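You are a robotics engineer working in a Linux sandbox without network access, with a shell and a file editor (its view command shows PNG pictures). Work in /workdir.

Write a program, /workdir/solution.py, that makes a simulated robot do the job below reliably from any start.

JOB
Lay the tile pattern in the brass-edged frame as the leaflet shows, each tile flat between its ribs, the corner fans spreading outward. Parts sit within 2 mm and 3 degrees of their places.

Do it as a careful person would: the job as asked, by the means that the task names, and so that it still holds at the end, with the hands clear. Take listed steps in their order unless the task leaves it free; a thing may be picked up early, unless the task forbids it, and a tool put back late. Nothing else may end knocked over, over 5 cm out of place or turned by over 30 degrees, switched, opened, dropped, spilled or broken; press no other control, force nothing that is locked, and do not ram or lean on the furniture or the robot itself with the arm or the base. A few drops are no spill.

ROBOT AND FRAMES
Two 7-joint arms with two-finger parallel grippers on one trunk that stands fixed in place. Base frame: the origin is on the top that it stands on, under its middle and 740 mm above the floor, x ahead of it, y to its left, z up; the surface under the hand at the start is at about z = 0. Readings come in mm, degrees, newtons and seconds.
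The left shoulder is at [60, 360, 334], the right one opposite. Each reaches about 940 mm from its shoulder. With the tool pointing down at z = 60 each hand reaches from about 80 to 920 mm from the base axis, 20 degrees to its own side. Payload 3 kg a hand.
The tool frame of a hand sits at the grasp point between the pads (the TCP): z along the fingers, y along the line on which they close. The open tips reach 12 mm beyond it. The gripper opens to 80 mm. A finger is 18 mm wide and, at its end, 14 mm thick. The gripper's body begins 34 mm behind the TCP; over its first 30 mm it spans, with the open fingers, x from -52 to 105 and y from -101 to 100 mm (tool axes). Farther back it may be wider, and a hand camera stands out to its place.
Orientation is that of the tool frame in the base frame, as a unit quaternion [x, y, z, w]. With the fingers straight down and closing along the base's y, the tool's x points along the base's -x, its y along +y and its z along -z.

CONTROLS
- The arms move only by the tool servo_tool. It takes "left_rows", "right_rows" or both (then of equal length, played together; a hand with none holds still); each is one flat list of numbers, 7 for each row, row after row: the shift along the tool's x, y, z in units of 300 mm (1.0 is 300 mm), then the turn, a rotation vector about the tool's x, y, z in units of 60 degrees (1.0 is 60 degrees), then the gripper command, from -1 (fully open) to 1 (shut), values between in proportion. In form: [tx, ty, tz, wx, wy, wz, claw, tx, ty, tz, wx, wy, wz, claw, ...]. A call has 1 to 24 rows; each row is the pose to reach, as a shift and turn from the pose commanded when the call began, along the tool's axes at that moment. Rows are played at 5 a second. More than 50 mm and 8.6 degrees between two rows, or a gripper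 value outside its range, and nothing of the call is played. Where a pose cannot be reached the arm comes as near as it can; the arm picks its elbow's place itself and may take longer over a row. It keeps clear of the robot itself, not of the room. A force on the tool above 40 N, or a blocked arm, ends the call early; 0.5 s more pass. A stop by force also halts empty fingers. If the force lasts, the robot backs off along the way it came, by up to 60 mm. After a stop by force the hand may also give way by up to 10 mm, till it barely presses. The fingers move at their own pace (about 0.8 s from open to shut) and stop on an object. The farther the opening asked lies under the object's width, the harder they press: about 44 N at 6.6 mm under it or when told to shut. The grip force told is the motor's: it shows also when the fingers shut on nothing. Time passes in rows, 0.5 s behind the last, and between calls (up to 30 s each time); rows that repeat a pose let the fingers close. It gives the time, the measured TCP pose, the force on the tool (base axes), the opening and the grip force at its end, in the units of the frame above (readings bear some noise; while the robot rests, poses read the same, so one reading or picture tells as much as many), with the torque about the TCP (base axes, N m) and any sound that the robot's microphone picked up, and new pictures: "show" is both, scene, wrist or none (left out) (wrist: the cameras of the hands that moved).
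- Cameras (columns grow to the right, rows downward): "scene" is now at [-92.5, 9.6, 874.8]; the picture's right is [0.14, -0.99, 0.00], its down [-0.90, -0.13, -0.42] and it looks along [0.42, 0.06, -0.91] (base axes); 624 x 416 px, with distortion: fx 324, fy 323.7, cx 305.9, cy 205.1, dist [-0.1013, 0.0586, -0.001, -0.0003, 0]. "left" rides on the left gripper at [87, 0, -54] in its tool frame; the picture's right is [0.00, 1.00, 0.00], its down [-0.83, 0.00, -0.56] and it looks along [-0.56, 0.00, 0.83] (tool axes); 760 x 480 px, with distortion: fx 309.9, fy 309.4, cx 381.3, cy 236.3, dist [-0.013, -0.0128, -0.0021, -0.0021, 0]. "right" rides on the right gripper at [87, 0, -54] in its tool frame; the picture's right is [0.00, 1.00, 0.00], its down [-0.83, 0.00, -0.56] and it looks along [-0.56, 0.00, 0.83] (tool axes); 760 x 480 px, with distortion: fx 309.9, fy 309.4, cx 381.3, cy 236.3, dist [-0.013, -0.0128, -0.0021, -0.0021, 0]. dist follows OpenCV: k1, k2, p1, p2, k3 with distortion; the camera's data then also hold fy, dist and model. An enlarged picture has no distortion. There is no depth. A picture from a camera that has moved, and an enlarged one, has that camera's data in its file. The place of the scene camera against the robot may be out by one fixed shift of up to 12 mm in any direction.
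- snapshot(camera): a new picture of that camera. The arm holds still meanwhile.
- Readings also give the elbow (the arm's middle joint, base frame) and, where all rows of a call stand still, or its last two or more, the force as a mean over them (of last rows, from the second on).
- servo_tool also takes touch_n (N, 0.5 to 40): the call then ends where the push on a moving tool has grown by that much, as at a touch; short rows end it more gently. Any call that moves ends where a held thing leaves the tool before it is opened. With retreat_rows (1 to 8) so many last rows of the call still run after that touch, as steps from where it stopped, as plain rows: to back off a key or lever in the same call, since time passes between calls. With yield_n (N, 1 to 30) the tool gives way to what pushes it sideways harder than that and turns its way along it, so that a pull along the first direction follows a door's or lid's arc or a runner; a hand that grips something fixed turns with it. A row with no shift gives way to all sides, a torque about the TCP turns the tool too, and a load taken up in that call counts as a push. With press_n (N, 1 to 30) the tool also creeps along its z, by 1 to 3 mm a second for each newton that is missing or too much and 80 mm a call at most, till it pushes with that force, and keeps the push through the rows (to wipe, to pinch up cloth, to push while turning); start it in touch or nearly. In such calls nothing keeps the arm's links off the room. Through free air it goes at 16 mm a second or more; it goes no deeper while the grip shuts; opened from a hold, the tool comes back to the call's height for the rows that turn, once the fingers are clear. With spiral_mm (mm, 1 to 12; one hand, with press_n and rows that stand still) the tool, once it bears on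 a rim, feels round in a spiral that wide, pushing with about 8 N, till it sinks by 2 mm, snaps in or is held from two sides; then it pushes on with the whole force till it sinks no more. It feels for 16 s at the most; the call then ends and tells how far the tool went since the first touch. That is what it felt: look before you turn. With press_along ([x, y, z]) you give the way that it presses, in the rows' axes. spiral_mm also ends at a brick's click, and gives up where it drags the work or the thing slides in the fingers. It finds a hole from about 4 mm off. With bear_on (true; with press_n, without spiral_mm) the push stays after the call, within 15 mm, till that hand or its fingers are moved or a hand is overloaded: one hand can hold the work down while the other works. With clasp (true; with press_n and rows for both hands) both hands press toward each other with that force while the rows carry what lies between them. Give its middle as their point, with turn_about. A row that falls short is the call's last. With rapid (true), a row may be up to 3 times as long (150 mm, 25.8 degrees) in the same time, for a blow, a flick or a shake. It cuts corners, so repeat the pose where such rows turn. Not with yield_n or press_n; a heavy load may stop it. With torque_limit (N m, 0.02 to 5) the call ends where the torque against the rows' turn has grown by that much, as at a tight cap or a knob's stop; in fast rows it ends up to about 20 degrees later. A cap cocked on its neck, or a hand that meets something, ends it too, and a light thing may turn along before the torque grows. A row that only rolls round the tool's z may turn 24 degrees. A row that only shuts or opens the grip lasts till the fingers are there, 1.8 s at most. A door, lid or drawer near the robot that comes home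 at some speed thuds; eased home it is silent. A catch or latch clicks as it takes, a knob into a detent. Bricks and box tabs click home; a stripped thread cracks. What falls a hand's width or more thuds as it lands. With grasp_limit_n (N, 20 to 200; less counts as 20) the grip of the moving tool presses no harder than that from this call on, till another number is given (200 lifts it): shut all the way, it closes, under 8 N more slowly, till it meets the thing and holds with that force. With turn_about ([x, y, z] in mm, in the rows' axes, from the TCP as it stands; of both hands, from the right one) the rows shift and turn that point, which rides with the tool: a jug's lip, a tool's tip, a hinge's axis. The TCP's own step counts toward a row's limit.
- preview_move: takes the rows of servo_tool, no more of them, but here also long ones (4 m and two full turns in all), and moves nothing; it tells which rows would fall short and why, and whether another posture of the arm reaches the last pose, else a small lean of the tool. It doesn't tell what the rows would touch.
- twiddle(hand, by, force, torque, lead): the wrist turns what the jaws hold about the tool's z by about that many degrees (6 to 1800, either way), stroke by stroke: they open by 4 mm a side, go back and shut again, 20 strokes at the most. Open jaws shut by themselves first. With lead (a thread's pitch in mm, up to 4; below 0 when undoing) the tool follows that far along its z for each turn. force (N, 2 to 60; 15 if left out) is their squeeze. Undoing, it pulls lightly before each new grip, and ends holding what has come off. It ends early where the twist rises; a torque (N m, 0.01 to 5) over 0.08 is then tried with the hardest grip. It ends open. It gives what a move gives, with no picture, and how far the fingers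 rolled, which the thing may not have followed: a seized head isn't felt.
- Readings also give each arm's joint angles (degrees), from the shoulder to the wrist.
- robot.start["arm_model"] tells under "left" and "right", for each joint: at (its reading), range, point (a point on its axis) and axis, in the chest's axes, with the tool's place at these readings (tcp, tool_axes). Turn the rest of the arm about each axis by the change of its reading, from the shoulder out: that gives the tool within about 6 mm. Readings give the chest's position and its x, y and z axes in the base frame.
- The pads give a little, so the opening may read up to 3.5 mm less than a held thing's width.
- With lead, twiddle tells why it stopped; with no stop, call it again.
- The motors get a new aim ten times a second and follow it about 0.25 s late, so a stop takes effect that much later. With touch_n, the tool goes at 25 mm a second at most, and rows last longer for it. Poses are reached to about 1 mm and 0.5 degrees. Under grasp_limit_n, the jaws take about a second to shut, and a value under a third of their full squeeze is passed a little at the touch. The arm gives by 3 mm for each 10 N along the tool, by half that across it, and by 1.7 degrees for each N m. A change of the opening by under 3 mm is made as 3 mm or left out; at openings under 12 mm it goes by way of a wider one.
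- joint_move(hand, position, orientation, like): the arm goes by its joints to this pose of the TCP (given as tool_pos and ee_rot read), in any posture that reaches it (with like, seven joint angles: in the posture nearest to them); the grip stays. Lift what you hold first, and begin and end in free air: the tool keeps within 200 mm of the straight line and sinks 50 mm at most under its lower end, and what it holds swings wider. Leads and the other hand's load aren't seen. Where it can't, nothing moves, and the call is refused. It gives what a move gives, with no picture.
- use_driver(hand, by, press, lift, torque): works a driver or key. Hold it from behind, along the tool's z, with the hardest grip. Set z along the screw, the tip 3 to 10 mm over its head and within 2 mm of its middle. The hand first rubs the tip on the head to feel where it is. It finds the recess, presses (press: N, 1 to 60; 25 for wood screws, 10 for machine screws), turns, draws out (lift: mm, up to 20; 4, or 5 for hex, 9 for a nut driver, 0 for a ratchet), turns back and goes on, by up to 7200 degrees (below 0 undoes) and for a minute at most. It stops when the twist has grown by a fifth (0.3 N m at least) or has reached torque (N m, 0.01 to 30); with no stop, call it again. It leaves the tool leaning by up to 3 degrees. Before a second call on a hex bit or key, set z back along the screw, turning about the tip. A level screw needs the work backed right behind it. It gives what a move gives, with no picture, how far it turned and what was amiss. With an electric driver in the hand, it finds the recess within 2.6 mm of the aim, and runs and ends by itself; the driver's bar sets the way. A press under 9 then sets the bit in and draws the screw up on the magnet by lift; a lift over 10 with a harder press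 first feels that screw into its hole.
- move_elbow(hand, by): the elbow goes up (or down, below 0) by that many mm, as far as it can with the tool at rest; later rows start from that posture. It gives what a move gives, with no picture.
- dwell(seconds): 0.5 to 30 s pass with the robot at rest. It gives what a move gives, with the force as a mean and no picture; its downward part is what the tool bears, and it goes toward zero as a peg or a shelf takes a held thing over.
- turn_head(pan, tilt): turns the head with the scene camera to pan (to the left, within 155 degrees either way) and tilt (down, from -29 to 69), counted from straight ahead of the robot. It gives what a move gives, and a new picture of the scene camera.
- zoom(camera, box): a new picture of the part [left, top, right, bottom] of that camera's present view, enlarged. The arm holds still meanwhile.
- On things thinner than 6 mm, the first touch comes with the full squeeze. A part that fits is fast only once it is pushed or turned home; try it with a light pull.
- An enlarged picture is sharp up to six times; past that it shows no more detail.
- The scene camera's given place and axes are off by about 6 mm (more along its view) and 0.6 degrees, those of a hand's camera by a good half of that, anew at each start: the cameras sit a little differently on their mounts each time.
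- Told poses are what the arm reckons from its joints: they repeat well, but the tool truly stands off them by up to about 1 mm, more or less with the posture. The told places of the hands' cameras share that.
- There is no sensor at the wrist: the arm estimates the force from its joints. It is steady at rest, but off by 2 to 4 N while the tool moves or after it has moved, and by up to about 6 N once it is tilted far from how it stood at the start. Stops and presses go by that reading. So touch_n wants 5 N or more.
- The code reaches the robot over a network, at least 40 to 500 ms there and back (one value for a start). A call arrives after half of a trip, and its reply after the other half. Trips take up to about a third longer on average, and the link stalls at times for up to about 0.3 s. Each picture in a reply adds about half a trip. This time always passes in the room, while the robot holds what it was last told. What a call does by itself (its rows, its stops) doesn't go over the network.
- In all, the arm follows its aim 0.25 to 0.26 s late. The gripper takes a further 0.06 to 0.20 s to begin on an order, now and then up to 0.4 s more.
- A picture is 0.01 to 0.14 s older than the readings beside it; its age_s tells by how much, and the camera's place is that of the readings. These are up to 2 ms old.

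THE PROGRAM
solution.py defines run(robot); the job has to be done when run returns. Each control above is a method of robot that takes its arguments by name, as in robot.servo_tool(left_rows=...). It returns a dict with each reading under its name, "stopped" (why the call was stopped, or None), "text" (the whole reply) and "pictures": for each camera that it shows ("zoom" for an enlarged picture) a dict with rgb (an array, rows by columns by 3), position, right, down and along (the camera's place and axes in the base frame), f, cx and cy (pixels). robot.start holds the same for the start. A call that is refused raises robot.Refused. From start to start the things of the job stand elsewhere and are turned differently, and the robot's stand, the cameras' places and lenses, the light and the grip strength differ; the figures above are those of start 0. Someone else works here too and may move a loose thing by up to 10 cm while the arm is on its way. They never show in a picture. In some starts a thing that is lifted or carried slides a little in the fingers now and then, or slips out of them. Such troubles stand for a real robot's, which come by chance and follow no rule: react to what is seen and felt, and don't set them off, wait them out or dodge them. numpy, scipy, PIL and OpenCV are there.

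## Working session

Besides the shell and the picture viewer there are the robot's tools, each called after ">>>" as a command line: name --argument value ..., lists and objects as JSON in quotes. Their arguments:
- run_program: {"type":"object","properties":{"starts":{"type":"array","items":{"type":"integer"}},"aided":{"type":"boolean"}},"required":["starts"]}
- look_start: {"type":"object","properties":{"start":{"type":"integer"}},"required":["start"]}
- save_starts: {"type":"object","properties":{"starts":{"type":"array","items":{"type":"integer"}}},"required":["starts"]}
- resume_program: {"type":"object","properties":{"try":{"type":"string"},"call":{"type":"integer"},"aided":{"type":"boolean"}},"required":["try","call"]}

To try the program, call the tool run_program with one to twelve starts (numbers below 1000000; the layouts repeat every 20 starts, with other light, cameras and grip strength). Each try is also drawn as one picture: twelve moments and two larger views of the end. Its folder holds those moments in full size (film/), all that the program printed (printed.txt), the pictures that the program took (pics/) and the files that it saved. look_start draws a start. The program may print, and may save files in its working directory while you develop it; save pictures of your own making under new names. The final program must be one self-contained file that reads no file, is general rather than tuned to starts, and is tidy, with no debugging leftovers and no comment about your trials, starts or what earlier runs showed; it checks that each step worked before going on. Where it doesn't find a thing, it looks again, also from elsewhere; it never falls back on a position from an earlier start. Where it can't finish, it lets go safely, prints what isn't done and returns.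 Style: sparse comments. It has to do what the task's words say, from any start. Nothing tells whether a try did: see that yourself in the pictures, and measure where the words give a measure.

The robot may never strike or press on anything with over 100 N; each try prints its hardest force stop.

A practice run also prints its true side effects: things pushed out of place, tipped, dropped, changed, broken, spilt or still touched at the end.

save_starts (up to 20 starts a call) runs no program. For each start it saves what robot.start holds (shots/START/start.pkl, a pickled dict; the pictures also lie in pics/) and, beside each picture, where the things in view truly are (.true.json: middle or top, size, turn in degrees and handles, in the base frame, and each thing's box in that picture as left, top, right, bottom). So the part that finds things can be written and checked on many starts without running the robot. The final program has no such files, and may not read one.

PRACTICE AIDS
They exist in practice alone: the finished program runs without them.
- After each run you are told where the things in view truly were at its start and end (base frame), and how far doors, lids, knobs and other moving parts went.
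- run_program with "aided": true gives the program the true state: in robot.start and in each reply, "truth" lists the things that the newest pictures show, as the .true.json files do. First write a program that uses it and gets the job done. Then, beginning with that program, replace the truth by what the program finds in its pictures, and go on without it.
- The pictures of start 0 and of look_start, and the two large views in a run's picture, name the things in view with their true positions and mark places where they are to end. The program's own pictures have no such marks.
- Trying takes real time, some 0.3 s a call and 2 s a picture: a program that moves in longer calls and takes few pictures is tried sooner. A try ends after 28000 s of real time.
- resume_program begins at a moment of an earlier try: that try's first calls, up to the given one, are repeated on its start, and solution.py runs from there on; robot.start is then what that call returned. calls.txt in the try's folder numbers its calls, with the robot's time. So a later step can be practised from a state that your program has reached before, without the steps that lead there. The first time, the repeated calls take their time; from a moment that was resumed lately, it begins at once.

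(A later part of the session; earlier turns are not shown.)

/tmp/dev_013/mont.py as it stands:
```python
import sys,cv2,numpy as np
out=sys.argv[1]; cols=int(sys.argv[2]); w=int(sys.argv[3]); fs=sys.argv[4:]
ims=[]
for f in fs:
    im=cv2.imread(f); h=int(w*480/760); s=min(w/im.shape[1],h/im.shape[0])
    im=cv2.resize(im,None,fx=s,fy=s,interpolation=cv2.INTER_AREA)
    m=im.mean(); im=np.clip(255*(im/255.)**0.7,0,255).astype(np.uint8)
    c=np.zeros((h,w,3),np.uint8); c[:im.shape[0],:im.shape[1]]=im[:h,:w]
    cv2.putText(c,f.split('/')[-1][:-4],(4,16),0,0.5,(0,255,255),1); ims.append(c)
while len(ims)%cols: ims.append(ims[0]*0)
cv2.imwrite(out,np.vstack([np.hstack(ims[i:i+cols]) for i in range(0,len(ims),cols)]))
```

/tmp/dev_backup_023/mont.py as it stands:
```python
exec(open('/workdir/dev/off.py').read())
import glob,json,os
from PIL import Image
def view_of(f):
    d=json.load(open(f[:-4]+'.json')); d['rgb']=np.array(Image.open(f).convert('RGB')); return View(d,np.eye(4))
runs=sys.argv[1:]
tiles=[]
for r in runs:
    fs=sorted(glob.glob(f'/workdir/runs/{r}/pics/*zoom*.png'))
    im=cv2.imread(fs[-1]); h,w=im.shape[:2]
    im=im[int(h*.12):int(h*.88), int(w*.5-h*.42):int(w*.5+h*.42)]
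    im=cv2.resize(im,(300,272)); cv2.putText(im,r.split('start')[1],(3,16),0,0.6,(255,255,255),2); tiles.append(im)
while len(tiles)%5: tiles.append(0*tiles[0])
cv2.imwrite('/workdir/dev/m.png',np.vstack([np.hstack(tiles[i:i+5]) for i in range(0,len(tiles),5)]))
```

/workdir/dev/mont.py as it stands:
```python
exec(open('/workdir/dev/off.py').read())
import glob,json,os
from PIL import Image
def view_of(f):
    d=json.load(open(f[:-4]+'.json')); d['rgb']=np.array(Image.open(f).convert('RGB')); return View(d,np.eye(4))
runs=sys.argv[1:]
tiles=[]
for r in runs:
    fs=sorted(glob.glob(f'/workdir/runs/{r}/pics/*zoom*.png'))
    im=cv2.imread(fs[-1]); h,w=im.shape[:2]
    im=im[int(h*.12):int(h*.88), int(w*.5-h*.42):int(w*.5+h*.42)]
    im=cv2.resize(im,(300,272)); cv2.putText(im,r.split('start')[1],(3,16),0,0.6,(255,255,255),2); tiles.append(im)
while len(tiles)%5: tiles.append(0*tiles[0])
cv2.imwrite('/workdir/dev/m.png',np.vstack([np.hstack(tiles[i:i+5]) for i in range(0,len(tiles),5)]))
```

>>> run_program --starts '[7700,7701,7702,7703,7704,7705,7706,7707,7708,7709]'

```text
start 7700: the program ran to its end; ended at 766 s after 505 calls; force stops 1, the hardest at 40 N; side effects: none; picture: runs/029_start7700/film.png
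truly, at the start (base frame, mm): flower tile middle [385.0, 229.0, 6.0], turned -138.0 degrees; oblong tile middle [199.0, 280.0, 6.0], turned -74.0 degrees; border tile middle [203.0, 367.0, 6.0], turned 7.0 degrees; corner tile middle [360.0, -139.0, 6.0], turned -79.0 degrees; oblong tile middle [123.0, -53.0, 6.0], turned -84.0 degrees; border tile middle [354.0, 428.0, 6.0], turned -58.0 degrees; corner tile middle [362.0, -200.0, 6.0], turned 38.0 degrees; oblong tile middle [282.0, -146.0, 6.0], turned -62.0 degrees; border tile middle [327.0, -277.0, 6.0], turned -7.0 degrees; corner tile middle [449.0, 379.0, 6.0], turned -102.0 degrees; oblong tile middle [292.0, 237.0, 6.0], turned -77.0 degrees; border tile middle [357.0, -358.0, 6.0], turned 14.0 degrees; corner tile middle [433.0, -223.0, 6.0], turned 81.0 degrees; leaflet middle [547.0, 42.0, 133.0], turned -90.0 degrees
truly, at the end (base frame, mm): flower tile middle [306.0, 51.0, 18.0], turned 180.0 degrees; oblong tile middle [262.0, 72.0, 18.0], turned -90.0 degrees; border tile middle [388.0, 50.0, 18.0], turned -90.0 degrees; corner tile middle [387.0, -32.0, 18.0], turned -90.0 degrees; oblong tile middle [327.0, 94.0, 18.0], turned 1.0 degrees; border tile middle [223.0, 50.0, 18.0], turned -90.0 degrees; corner tile middle [223.0, 132.0, 18.0], turned 89.0 degrees; oblong tile middle [348.0, 27.0, 18.0], turned -90.0 degrees; border tile middle [305.0, -32.0, 18.0], turned 0.0 degrees; corner tile middle [223.0, -32.0, 18.0], turned 180.0 degrees; oblong tile middle [283.0, 6.0, 18.0], turned 0.0 degrees; border tile middle [305.0, 132.0, 18.0], turned 0.0 degrees; corner tile middle [387.0, 132.0, 18.0], turned 0.0 degrees

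start 7701: the program ran to its end; ended at 1037 s after 620 calls; force stops 2, the hardest at 40 N; side effects: none; picture: runs/029_start7701/film.png
truly, at the start (base frame, mm): flower tile middle [413.0, 344.0, 6.0], turned -122.0 degrees; oblong tile middle [180.0, 363.0, 6.0], turned -59.0 degrees; border tile middle [318.0, 486.0, 6.0], turned 12.0 degrees; corner tile middle [342.0, -53.0, 6.0], turned -156.0 degrees; oblong tile middle [131.0, 31.0, 6.0], turned 118.0 degrees; border tile middle [389.0, 579.0, 6.0], turned 28.0 degrees; corner tile middle [451.0, -118.0, 6.0], turned -4.0 degrees; oblong tile middle [238.0, -45.0, 6.0], turned -115.0 degrees; border tile middle [235.0, -182.0, 6.0], turned -6.0 degrees; corner tile middle [485.0, 460.0, 6.0], turned -120.0 degrees; oblong tile middle [307.0, 400.0, 6.0], turned 161.0 degrees; border tile middle [322.0, -261.0, 6.0], turned -9.0 degrees; corner tile middle [315.0, -107.0, 6.0], turned 72.0 degrees; leaflet middle [554.0, 150.0, 133.0], turned -90.0 degrees
truly, at the end (base frame, mm): flower tile middle [305.0, 150.0, 18.0], turned -90.0 degrees; oblong tile middle [261.0, 172.0, 18.0], turned -90.0 degrees; border tile middle [223.0, 151.0, 18.0], turned 90.0 degrees; corner tile middle [223.0, 68.0, 18.0], turned 180.0 degrees; oblong tile middle [282.0, 106.0, 18.0], turned 180.0 degrees; border tile middle [305.0, 68.0, 18.0], turned 0.0 degrees; corner tile middle [387.0, 232.0, 18.0], turned 0.0 degrees; oblong tile middle [348.0, 128.0, 18.0], turned -90.0 degrees; border tile middle [386.0, 150.0, 18.0], turned -90.0 degrees; corner tile middle [387.0, 68.0, 18.0], turned -90.0 degrees; oblong tile middle [327.0, 194.0, 18.0], turned 179.0 degrees; border tile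 middle [306.0, 233.0, 18.0], turned 0.0 degrees; corner tile middle [223.0, 231.0, 18.0], turned 90.0 degrees
Trying again: the right arm stopped: stopped in row 9 (right hand): the held thing left the tool; the commanded pose is now the measured one

start 7702: the program ran to its end; ended at 635 s after 486 calls; force stops 0; side effects: none; picture: runs/029_start7702/film.png
truly, at the start (base frame, mm): flower tile middle [431.0, 372.0, 6.0], turned -116.0 degrees; oblong tile middle [246.0, 368.0, 6.0], turned -111.0 degrees; border tile middle [394.0, 454.0, 6.0], turned -3.0 degrees; corner tile middle [492.0, -24.0, 6.0], turned -59.0 degrees; oblong tile middle [364.0, -58.0, 6.0], turned -94.0 degrees; border tile middle [318.0, 566.0, 6.0], turned 29.0 degrees; corner tile middle [546.0, -102.0, 6.0], turned 35.0 degrees; oblong tile middle [429.0, -57.0, 6.0], turned -91.0 degrees; border tile middle [402.0, -169.0, 6.0], turned -10.0 degrees; corner tile middle [544.0, 449.0, 6.0], turned 179.0 degrees; oblong tile middle [342.0, 358.0, 6.0], turned -110.0 degrees; border tile middle [390.0, -252.0, 6.0], turned 19.0 degrees; corner tile middle [525.0, -153.0, 6.0], turned -89.0 degrees; leaflet middle [654.0, 150.0, 133.0], turned -90.0 degrees
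truly, at the end (base frame, mm): flower tile middle [406.0, 150.0, 18.0], turned -90.0 degrees; oblong tile middle [362.0, 173.0, 18.0], turned -90.0 degrees; border tile middle [322.0, 150.0, 18.0], turned -90.0 degrees; corner tile middle [488.0, 68.0, 18.0], turned -90.0 degrees; oblong tile middle [383.0, 106.0, 18.0], turned -1.0 degrees; border tile middle [487.0, 149.0, 18.0], turned -90.0 degrees; corner tile middle [323.0, 232.0, 18.0], turned 91.0 degrees; oblong tile middle [449.0, 128.0, 18.0], turned -90.0 degrees; border tile middle [405.0, 232.0, 18.0], turned 0.0 degrees; corner tile middle [324.0, 68.0, 18.0], turned 180.0 degrees; oblong tile middle [427.0, 193.0, 18.0], turned 180.0 degrees; border tile middle [406.0, 67.0, 18.0], turned 0.0 degrees; corner tile middle [487.0, 233.0, 18.0], turned 0.0 degrees
Trying again: the cream tile is not where it was

start 7703: the program ran to its end; ended at 652 s after 457 calls; force stops 0; side effects: none; picture: runs/029_start7703/film.png
truly, at the start (base frame, mm): flower tile middle [473.0, 253.0, 6.0], turned -91.0 degrees; oblong tile middle [294.0, 182.0, 6.0], turned -70.0 degrees; border tile middle [358.0, 307.0, 6.0], turned 12.0 degrees; corner tile middle [511.0, -173.0, 6.0], turned -74.0 degrees; oblong tile middle [304.0, -196.0, 6.0], turned -149.0 degrees; border tile middle [314.0, 375.0, 6.0], turned -174.0 degrees; corner tile middle [517.0, -285.0, 6.0], turned -13.0 degrees; oblong tile middle [410.0, -254.0, 6.0], turned -106.0 degrees; border tile middle [317.0, -353.0, 6.0], turned 1.0 degrees; corner tile middle [619.0, 275.0, 6.0], turned -109.0 degrees; oblong tile middle [413.0, 208.0, 6.0], turned -93.0 degrees; border tile middle [399.0, -403.0, 6.0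], turned 1.0 degrees; corner tile middle [597.0, -294.0, 6.0], turned 67.0 degrees; leaflet middle [654.0, 0.0, 133.0], turned -90.0 degrees
truly, at the end (base frame, mm): flower tile middle [404.0, -1.0, 18.0], turned -90.0 degrees; oblong tile middle [449.0, -23.0, 18.0], turned -89.0 degrees; border tile middle [405.0, 83.0, 18.0], turned 0.0 degrees; corner tile middle [487.0, 82.0, 18.0], turned 0.0 degrees; oblong tile middle [383.0, -44.0, 18.0], turned -180.0 degrees; border tile middle [487.0, 1.0, 18.0], turned -90.0 degrees; corner tile middle [487.0, -82.0, 18.0], turned -90.0 degrees; oblong tile middle [362.0, 22.0, 18.0], turned -90.0 degrees; border tile middle [323.0, 0.0, 18.0], turned -90.0 degrees; corner tile middle [323.0, -82.0, 18.0], turned -179.0 degrees; oblong tile middle [427.0, 44.0, 18.0], turned 0.0 degrees; border tile middle [406.0, -83.0, 18.0], turned 0.0 degrees; corner tile middle [324.0, 82.0, 18.0], turned 90.0 degrees

start 7704: the program ran to its end; ended at 676 s after 446 calls; force stops 0; side effects: none; picture: runs/029_start7704/film.png
truly, at the start (base frame, mm): flower tile middle [458.0, 236.0, 6.0], turned 33.0 degrees; oblong tile middle [262.0, 260.0, 6.0], turned -93.0 degrees; border tile middle [430.0, 359.0, 6.0], turned -7.0 degrees; corner tile middle [511.0, -152.0, 6.0], turned -83.0 degrees; oblong tile middle [259.0, -176.0, 6.0], turned 100.0 degrees; border tile middle [394.0, 462.0, 6.0], turned 6.0 degrees; corner tile middle [571.0, -195.0, 6.0], turned 7.0 degrees; oblong tile middle [408.0, -174.0, 6.0], turned -88.0 degrees; border tile middle [438.0, -297.0, 6.0], turned -3.0 degrees; corner tile middle [435.0, 304.0, 6.0], turned -78.0 degrees; oblong tile middle [348.0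, 235.0, 6.0], turned -105.0 degrees; border tile middle [324.0, -377.0, 6.0], turned 19.0 degrees; corner tile middle [541.0, -308.0, 6.0], turned 123.0 degrees; leaflet middle [654.0, 50.0, 133.0], turned -90.0 degrees
truly, at the end (base frame, mm): flower tile middle [404.0, 50.0, 18.0], turned -1.0 degrees; oblong tile middle [449.0, 27.0, 18.0], turned -90.0 degrees; border tile middle [404.0, -31.0, 18.0], turned 0.0 degrees; corner tile middle [487.0, 133.0, 18.0], turned 0.0 degrees; oblong tile middle [428.0, 94.0, 18.0], turned -180.0 degrees; border tile middle [405.0, 133.0, 18.0], turned 0.0 degrees; corner tile middle [323.0, -32.0, 18.0], turned -180.0 degrees; oblong tile middle [361.0, 73.0, 18.0], turned -90.0 degrees; border tile middle [324.0, 51.0, 18.0], turned 90.0 degrees; corner tile middle [486.0, -32.0, 18.0], turned -90.0 degrees; oblong tile middle [383.0, 6.0, 18.0], turned -180.0 degrees; border tile middle [487.0, 51.0, 18.0], turned 90.0 degrees; corner tile middle [323.0, 132.0, 18.0], turned 90.0 degrees

start 7705: the program ran to its end; ended at 816 s after 448 calls; force stops 1, the hardest at 40 N; side effects: none; picture: runs/029_start7705/film.png
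truly, at the start (base frame, mm): flower tile middle [499.0, 225.0, 6.0], turned 139.0 degrees; oblong tile middle [256.0, 283.0, 6.0], turned -58.0 degrees; border tile middle [391.0, 387.0, 6.0], turned -5.0 degrees; corner tile middle [470.0, -172.0, 6.0], turned -77.0 degrees; oblong tile middle [245.0, -148.0, 6.0], turned -90.0 degrees; border tile middle [339.0, 453.0, 6.0], turned -2.0 degrees; corner tile middle [515.0, -221.0, 6.0], turned 9.0 degrees; oblong tile middle [333.0, -186.0, 6.0], turned -116.0 degrees; border tile middle [392.0, -271.0, 6.0], turned 8.0 degrees; corner tile middle [475.0, 310.0, 6.0], turned -72.0 degrees; oblong tile middle [409.0, 238.0, 6.0], turned -97.0 degrees; border tile middle [448.0, -371.0, 6.0], turned 7.0 degrees; corner tile middle [608.0, -276.0, 6.0], turned 45.0 degrees; leaflet middle [651.0, 22.0, 133.0], turned -90.0 degrees
truly, at the end (base frame, mm): flower tile middle [406.0, 50.0, 18.0], turned 90.0 degrees; oblong tile middle [448.0, 28.0, 18.0], turned -90.0 degrees; border tile middle [406.0, 132.0, 18.0], turned 0.0 degrees; corner tile middle [323.0, 132.0, 18.0], turned 90.0 degrees; oblong tile middle [383.0, 6.0, 18.0], turned 0.0 degrees; border tile middle [487.0, 50.0, 18.0], turned -90.0 degrees; corner tile middle [487.0, 132.0, 18.0], turned 0.0 degrees; oblong tile middle [361.0, 73.0, 18.0], turned -89.0 degrees; border tile middle [405.0, -32.0, 18.0], turned 0.0 degrees; corner tile middle [487.0, -32.0, 18.0], turned -91.0 degrees; oblong tile middle [427.0, 93.0, 18.0], turned 0.0 degrees; border tile middle [323.0, 50.0, 18.0], turned 90.0 degrees; corner tile middle [324.0, -32.0, 18.0], turned -180.0 degrees
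Trying again: something is in the way of the fingers

start 7706: the program ran to its end; ended at 586 s after 411 calls; force stops 1, the hardest at 40 N; side effects: none; picture: runs/029_start7706/film.png
truly, at the start (base frame, mm): flower tile middle [477.0, 226.0, 6.0], turned -84.0 degrees; oblong tile middle [240.0, 179.0, 6.0], turned -85.0 degrees; border tile middle [408.0, 363.0, 6.0], turned 2.0 degrees; corner tile middle [446.0, -184.0, 6.0], turned 15.0 degrees; oblong tile middle [229.0, -139.0, 6.0], turned -127.0 degrees; border tile middle [458.0, 483.0, 6.0], turned -22.0 degrees; corner tile middle [515.0, -226.0, 6.0], turned -3.0 degrees; oblong tile middle [351.0, -148.0, 6.0], turned -110.0 degrees; border tile middle [373.0, -265.0, 6.0], turned -2.0 degrees; corner tile middle [588.0, 333.0, 6.0], turned -60.0 degrees; oblong tile middle [378.0, 250.0, 6.0], turned -104.0 degrees; border tile middle [409.0, -322.0, 6.0], turned 6.0 degrees; corner tile middle [519.0, -277.0, 6.0], turned 88.0 degrees; leaflet middle [647.0, 45.0, 133.0], turned -90.0 degrees
truly, at the end (base frame, mm): flower tile middle [405.0, 50.0, 18.0], turned -90.0 degrees; oblong tile middle [448.0, 28.0, 18.0], turned -90.0 degrees; border tile middle [406.0, 133.0, 18.0], turned 0.0 degrees; corner tile middle [487.0, 132.0, 18.0], turned 0.0 degrees; oblong tile middle [383.0, 6.0, 18.0], turned -180.0 degrees; border tile middle [405.0, -32.0, 18.0], turned 0.0 degrees; corner tile middle [487.0, -31.0, 18.0], turned -90.0 degrees; oblong tile middle [362.0, 73.0, 18.0], turned -90.0 degrees; border tile middle [486.0, 51.0, 18.0], turned 90.0 degrees; corner tile middle [322.0, -31.0, 18.0], turned -180.0 degrees; oblong tile middle [427.0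, 94.0, 18.0], turned -180.0 degrees; border tile middle [323.0, 50.0, 18.0], turned 90.0 degrees; corner tile middle [322.0, 132.0, 18.0], turned 89.0 degrees

start 7707: the program ran to its end; ended at 731 s after 500 calls; force stops 0; side effects: none; picture: runs/029_start7707/film.png
truly, at the start (base frame, mm): flower tile middle [470.0, 115.0, 6.0], turned 77.0 degrees; oblong tile middle [246.0, 71.0, 6.0], turned -99.0 degrees; border tile middle [411.0, 299.0, 6.0], turned 1.0 degrees; corner tile middle [493.0, -222.0, 6.0], turned -15.0 degrees; oblong tile middle [217.0, -244.0, 6.0], turned -101.0 degrees; border tile middle [479.0, 358.0, 6.0], turned -11.0 degrees; corner tile middle [596.0, -310.0, 6.0], turned -94.0 degrees; oblong tile middle [426.0, -280.0, 6.0], turned -77.0 degrees; border tile middle [286.0, -361.0, 6.0], turned -16.0 degrees; corner tile middle [572.0, 216.0, 6.0], turned -89.0 degrees; oblong tile middle [410.0, 203.0, 6.0], turned -102.0 degrees; border tile middle [352.0, -456.0, 6.0], turned -27.0 degrees; corner tile middle [660.0, -318.0, 6.0], turned 68.0 degrees; leaflet middle [654.0, -50.0, 133.0], turned -90.0 degrees
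truly, at the end (base frame, mm): flower tile middle [406.0, -50.0, 18.0], turned 90.0 degrees; oblong tile middle [449.0, -72.0, 18.0], turned -89.0 degrees; border tile middle [405.0, 32.0, 18.0], turned 0.0 degrees; corner tile middle [488.0, 31.0, 18.0], turned 1.0 degrees; oblong tile middle [427.0, -7.0, 18.0], turned -180.0 degrees; border tile middle [405.0, -132.0, 18.0], turned 0.0 degrees; corner tile middle [323.0, -133.0, 18.0], turned -180.0 degrees; oblong tile middle [361.0, -28.0, 18.0], turned -90.0 degrees; border tile middle [486.0, -51.0, 18.0], turned 90.0 degrees; corner tile middle [487.0, -132.0, 18.0], turned -90.0 degrees; oblong tile middle [383.0, -94.0, 18.0], turned -180.0 degrees; border tile middle [323.0, -49.0, 18.0], turned -90.0 degrees; corner tile middle [323.0, 32.0, 18.0], turned 90.0 degrees

start 7708: the program ran to its end; ended at 614 s after 456 calls; force stops 1, the hardest at 40 N; side effects: none; picture: runs/029_start7708/film.png
truly, at the start (base frame, mm): flower tile middle [436.0, 227.0, 6.0], turned -60.0 degrees; oblong tile middle [259.0, 224.0, 6.0], turned -104.0 degrees; border tile middle [422.0, 366.0, 6.0], turned 161.0 degrees; corner tile middle [513.0, -114.0, 6.0], turned -106.0 degrees; oblong tile middle [358.0, -198.0, 6.0], turned -77.0 degrees; border tile middle [494.0, 472.0, 6.0], turned 40.0 degrees; corner tile middle [547.0, -216.0, 6.0], turned 52.0 degrees; oblong tile middle [433.0, -161.0, 6.0], turned -77.0 degrees; border tile middle [409.0, -292.0, 6.0], turned -10.0 degrees; corner tile middle [537.0, 383.0, 6.0], turned 83.0 degrees; oblong tile middle [338.0, 238.0, 6.0], turned -106.0 degrees; border tile middle [360.0, -395.0, 6.0], turned -19.0 degrees;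 corner tile middle [604.0, -250.0, 6.0], turned 84.0 degrees; leaflet middle [654.0, 50.0, 133.0], turned -90.0 degrees
truly, at the end (base frame, mm): flower tile middle [404.0, 50.0, 18.0], turned -90.0 degrees; oblong tile middle [449.0, 28.0, 18.0], turned -90.0 degrees; border tile middle [406.0, 132.0, 18.0], turned 180.0 degrees; corner tile middle [487.0, -31.0, 18.0], turned -90.0 degrees; oblong tile middle [383.0, 7.0, 18.0], turned 0.0 degrees; border tile middle [322.0, 50.0, 18.0], turned 90.0 degrees; corner tile middle [486.0, 131.0, 18.0], turned 0.0 degrees; oblong tile middle [362.0, 72.0, 18.0], turned -90.0 degrees; border tile middle [405.0, -32.0, 18.0], turned 0.0 degrees; corner tile middle [323.0, 133.0, 18.0], turned 90.0 degrees; oblong tile middle [427.0, 93.0, 18.0], turned 180.0 degrees; border tile middle [488.0, 50.0, 18.0], turned -90.0 degrees; corner tile middle [324.0, -31.0, 18.0], turned -180.0 degrees
Trying again: the right arm stopped: stopped in row 3 (right hand): the held thing left the tool; the commanded pose is now the measured one

start 7709: the program ran to its end; ended at 662 s after 458 calls; force stops 1, the hardest at 40 N; side effects: none; picture: runs/029_start7709/film.png
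truly, at the start (base frame, mm): flower tile middle [507.0, 268.0, 6.0], turned -85.0 degrees; oblong tile middle [278.0, 324.0, 6.0], turned -82.0 degrees; border tile middle [399.0, 427.0, 6.0], turned 2.0 degrees; corner tile middle [497.0, -62.0, 6.0], turned -90.0 degrees; oblong tile middle [229.0, -59.0, 6.0], turned -127.0 degrees; border tile middle [367.0, 500.0, 6.0], turned 7.0 degrees; corner tile middle [478.0, -223.0, 6.0], turned -13.0 degrees; oblong tile middle [428.0, -104.0, 6.0], turned -103.0 degrees; border tile middle [377.0, -214.0, 6.0], turned 3.0 degrees; corner tile middle [555.0, 351.0, 6.0], turned -78.0 degrees; oblong tile middle [417.0, 290.0, 6.0], turned -114.0 degrees; border tile middle [321.0, -266.0, 6.0], turned -3.0 degrees; corner tile middle [530.0, -243.0, 6.0], turned 117.0 degrees; leaflet middle [654.0, 100.0, 133.0], turned -90.0 degrees
truly, at the end (base frame, mm): flower tile middle [405.0, 101.0, 18.0], turned -90.0 degrees; oblong tile middle [449.0, 77.0, 18.0], turned -90.0 degrees; border tile middle [406.0, 18.0, 18.0], turned 1.0 degrees; corner tile middle [487.0, 181.0, 18.0], turned 0.0 degrees; oblong tile middle [383.0, 56.0, 18.0], turned -180.0 degrees; border tile middle [405.0, 182.0, 18.0], turned 0.0 degrees; corner tile middle [487.0, 18.0, 18.0], turned -90.0 degrees; oblong tile middle [361.0, 123.0, 18.0], turned -90.0 degrees; border tile middle [323.0, 100.0, 18.0], turned 90.0 degrees; corner tile middle [322.0, 18.0, 18.0], turned -180.0 degrees; oblong tile middle [427.0, 144.0, 18.0], turned -180.0 degrees; border tile middle [487.0, 101.0, 18.0], turned 90.0 degrees; corner tile middle [323.0, 183.0, 18.0], turned 90.0 degrees
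```

```bash
cd /workdir; python3 dev/mont.py $(cd runs; ls -d 028_* 029_*); md5sum solution.py runs/028_start3410/solution.py runs/029_start7709/solution.py; cat runs/02[89]_*/printed.txt | cut -c1-100 | sed -E 's/(left|right)//g; s/row [0-9]+//; s/(green|cream|border|flower|corner)//' | sort | uniq -c
```

```text
ff810164795530724525407752b7c261  solution.py
ff810164795530724525407752b7c261  runs/028_start3410/solution.py
ff810164795530724525407752b7c261  runs/029_start7709/solution.py
      1 Trying again: something is in the way of the fingers
      3 Trying again: the  arm stopped: stopped in  ( hand): the held thing  the tool; th
      2 Trying again: the  arm stopped: stopped in  ( hand): the held thing  the tool; the 
      1 Trying again: the  arm stopped: the arm fell short
      4 Trying again: the  tile is not where it was
      2 Trying again: the fingers missed the  tile
```

View /workdir/dev/m.png

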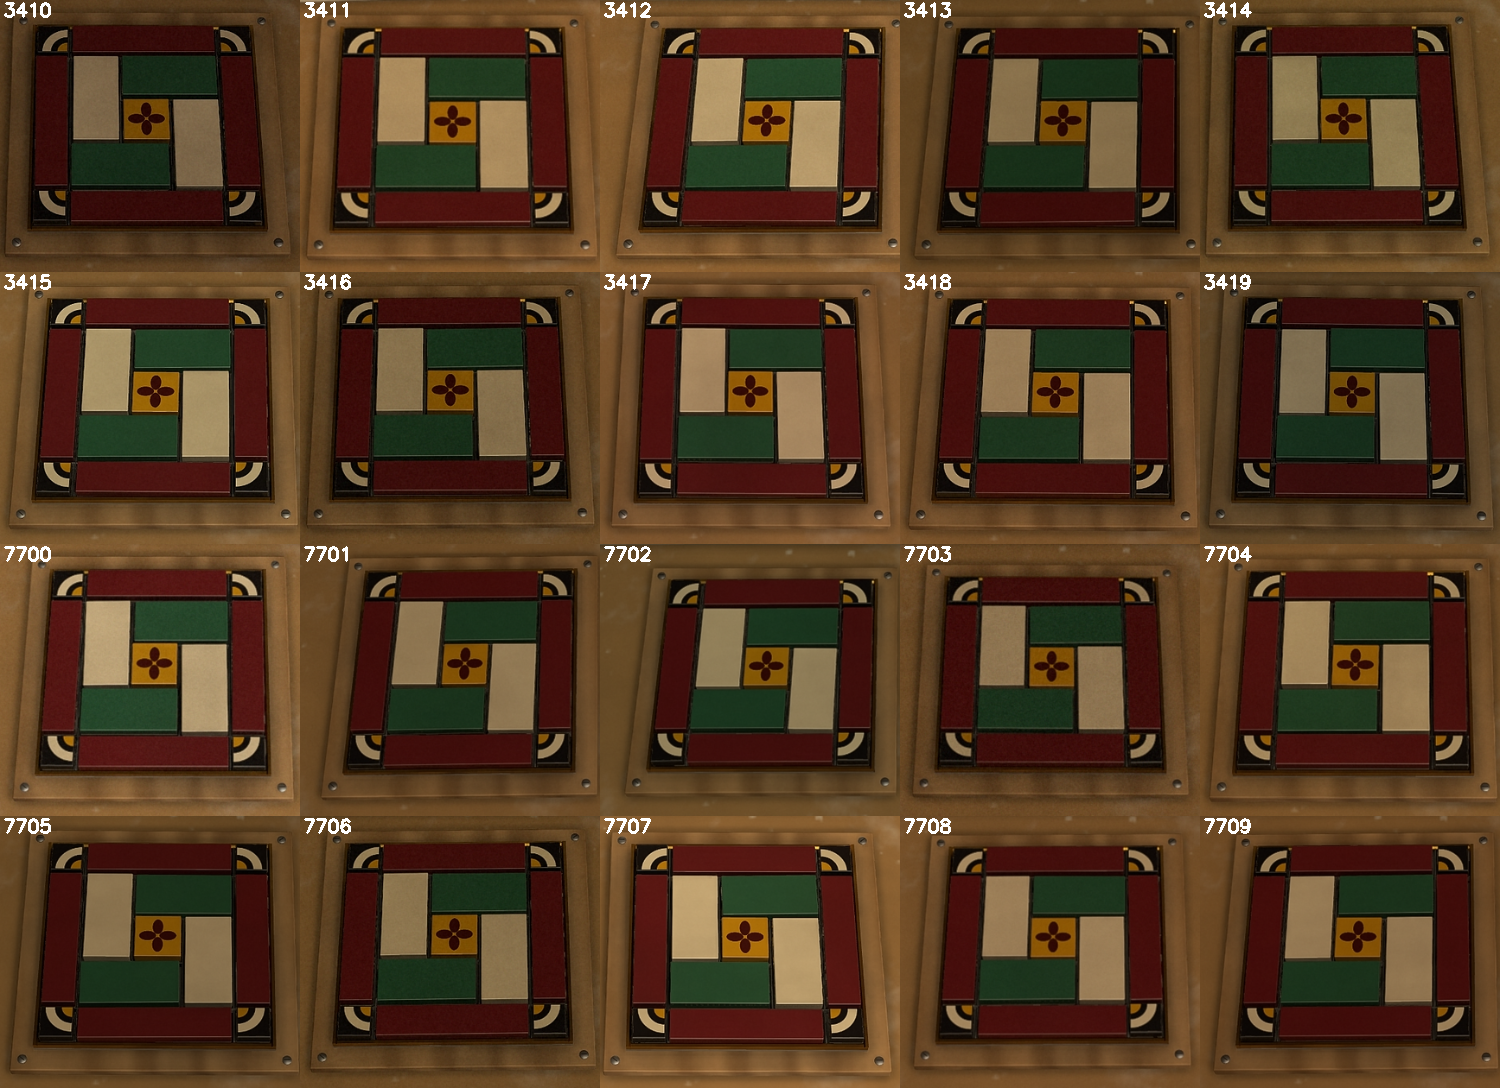

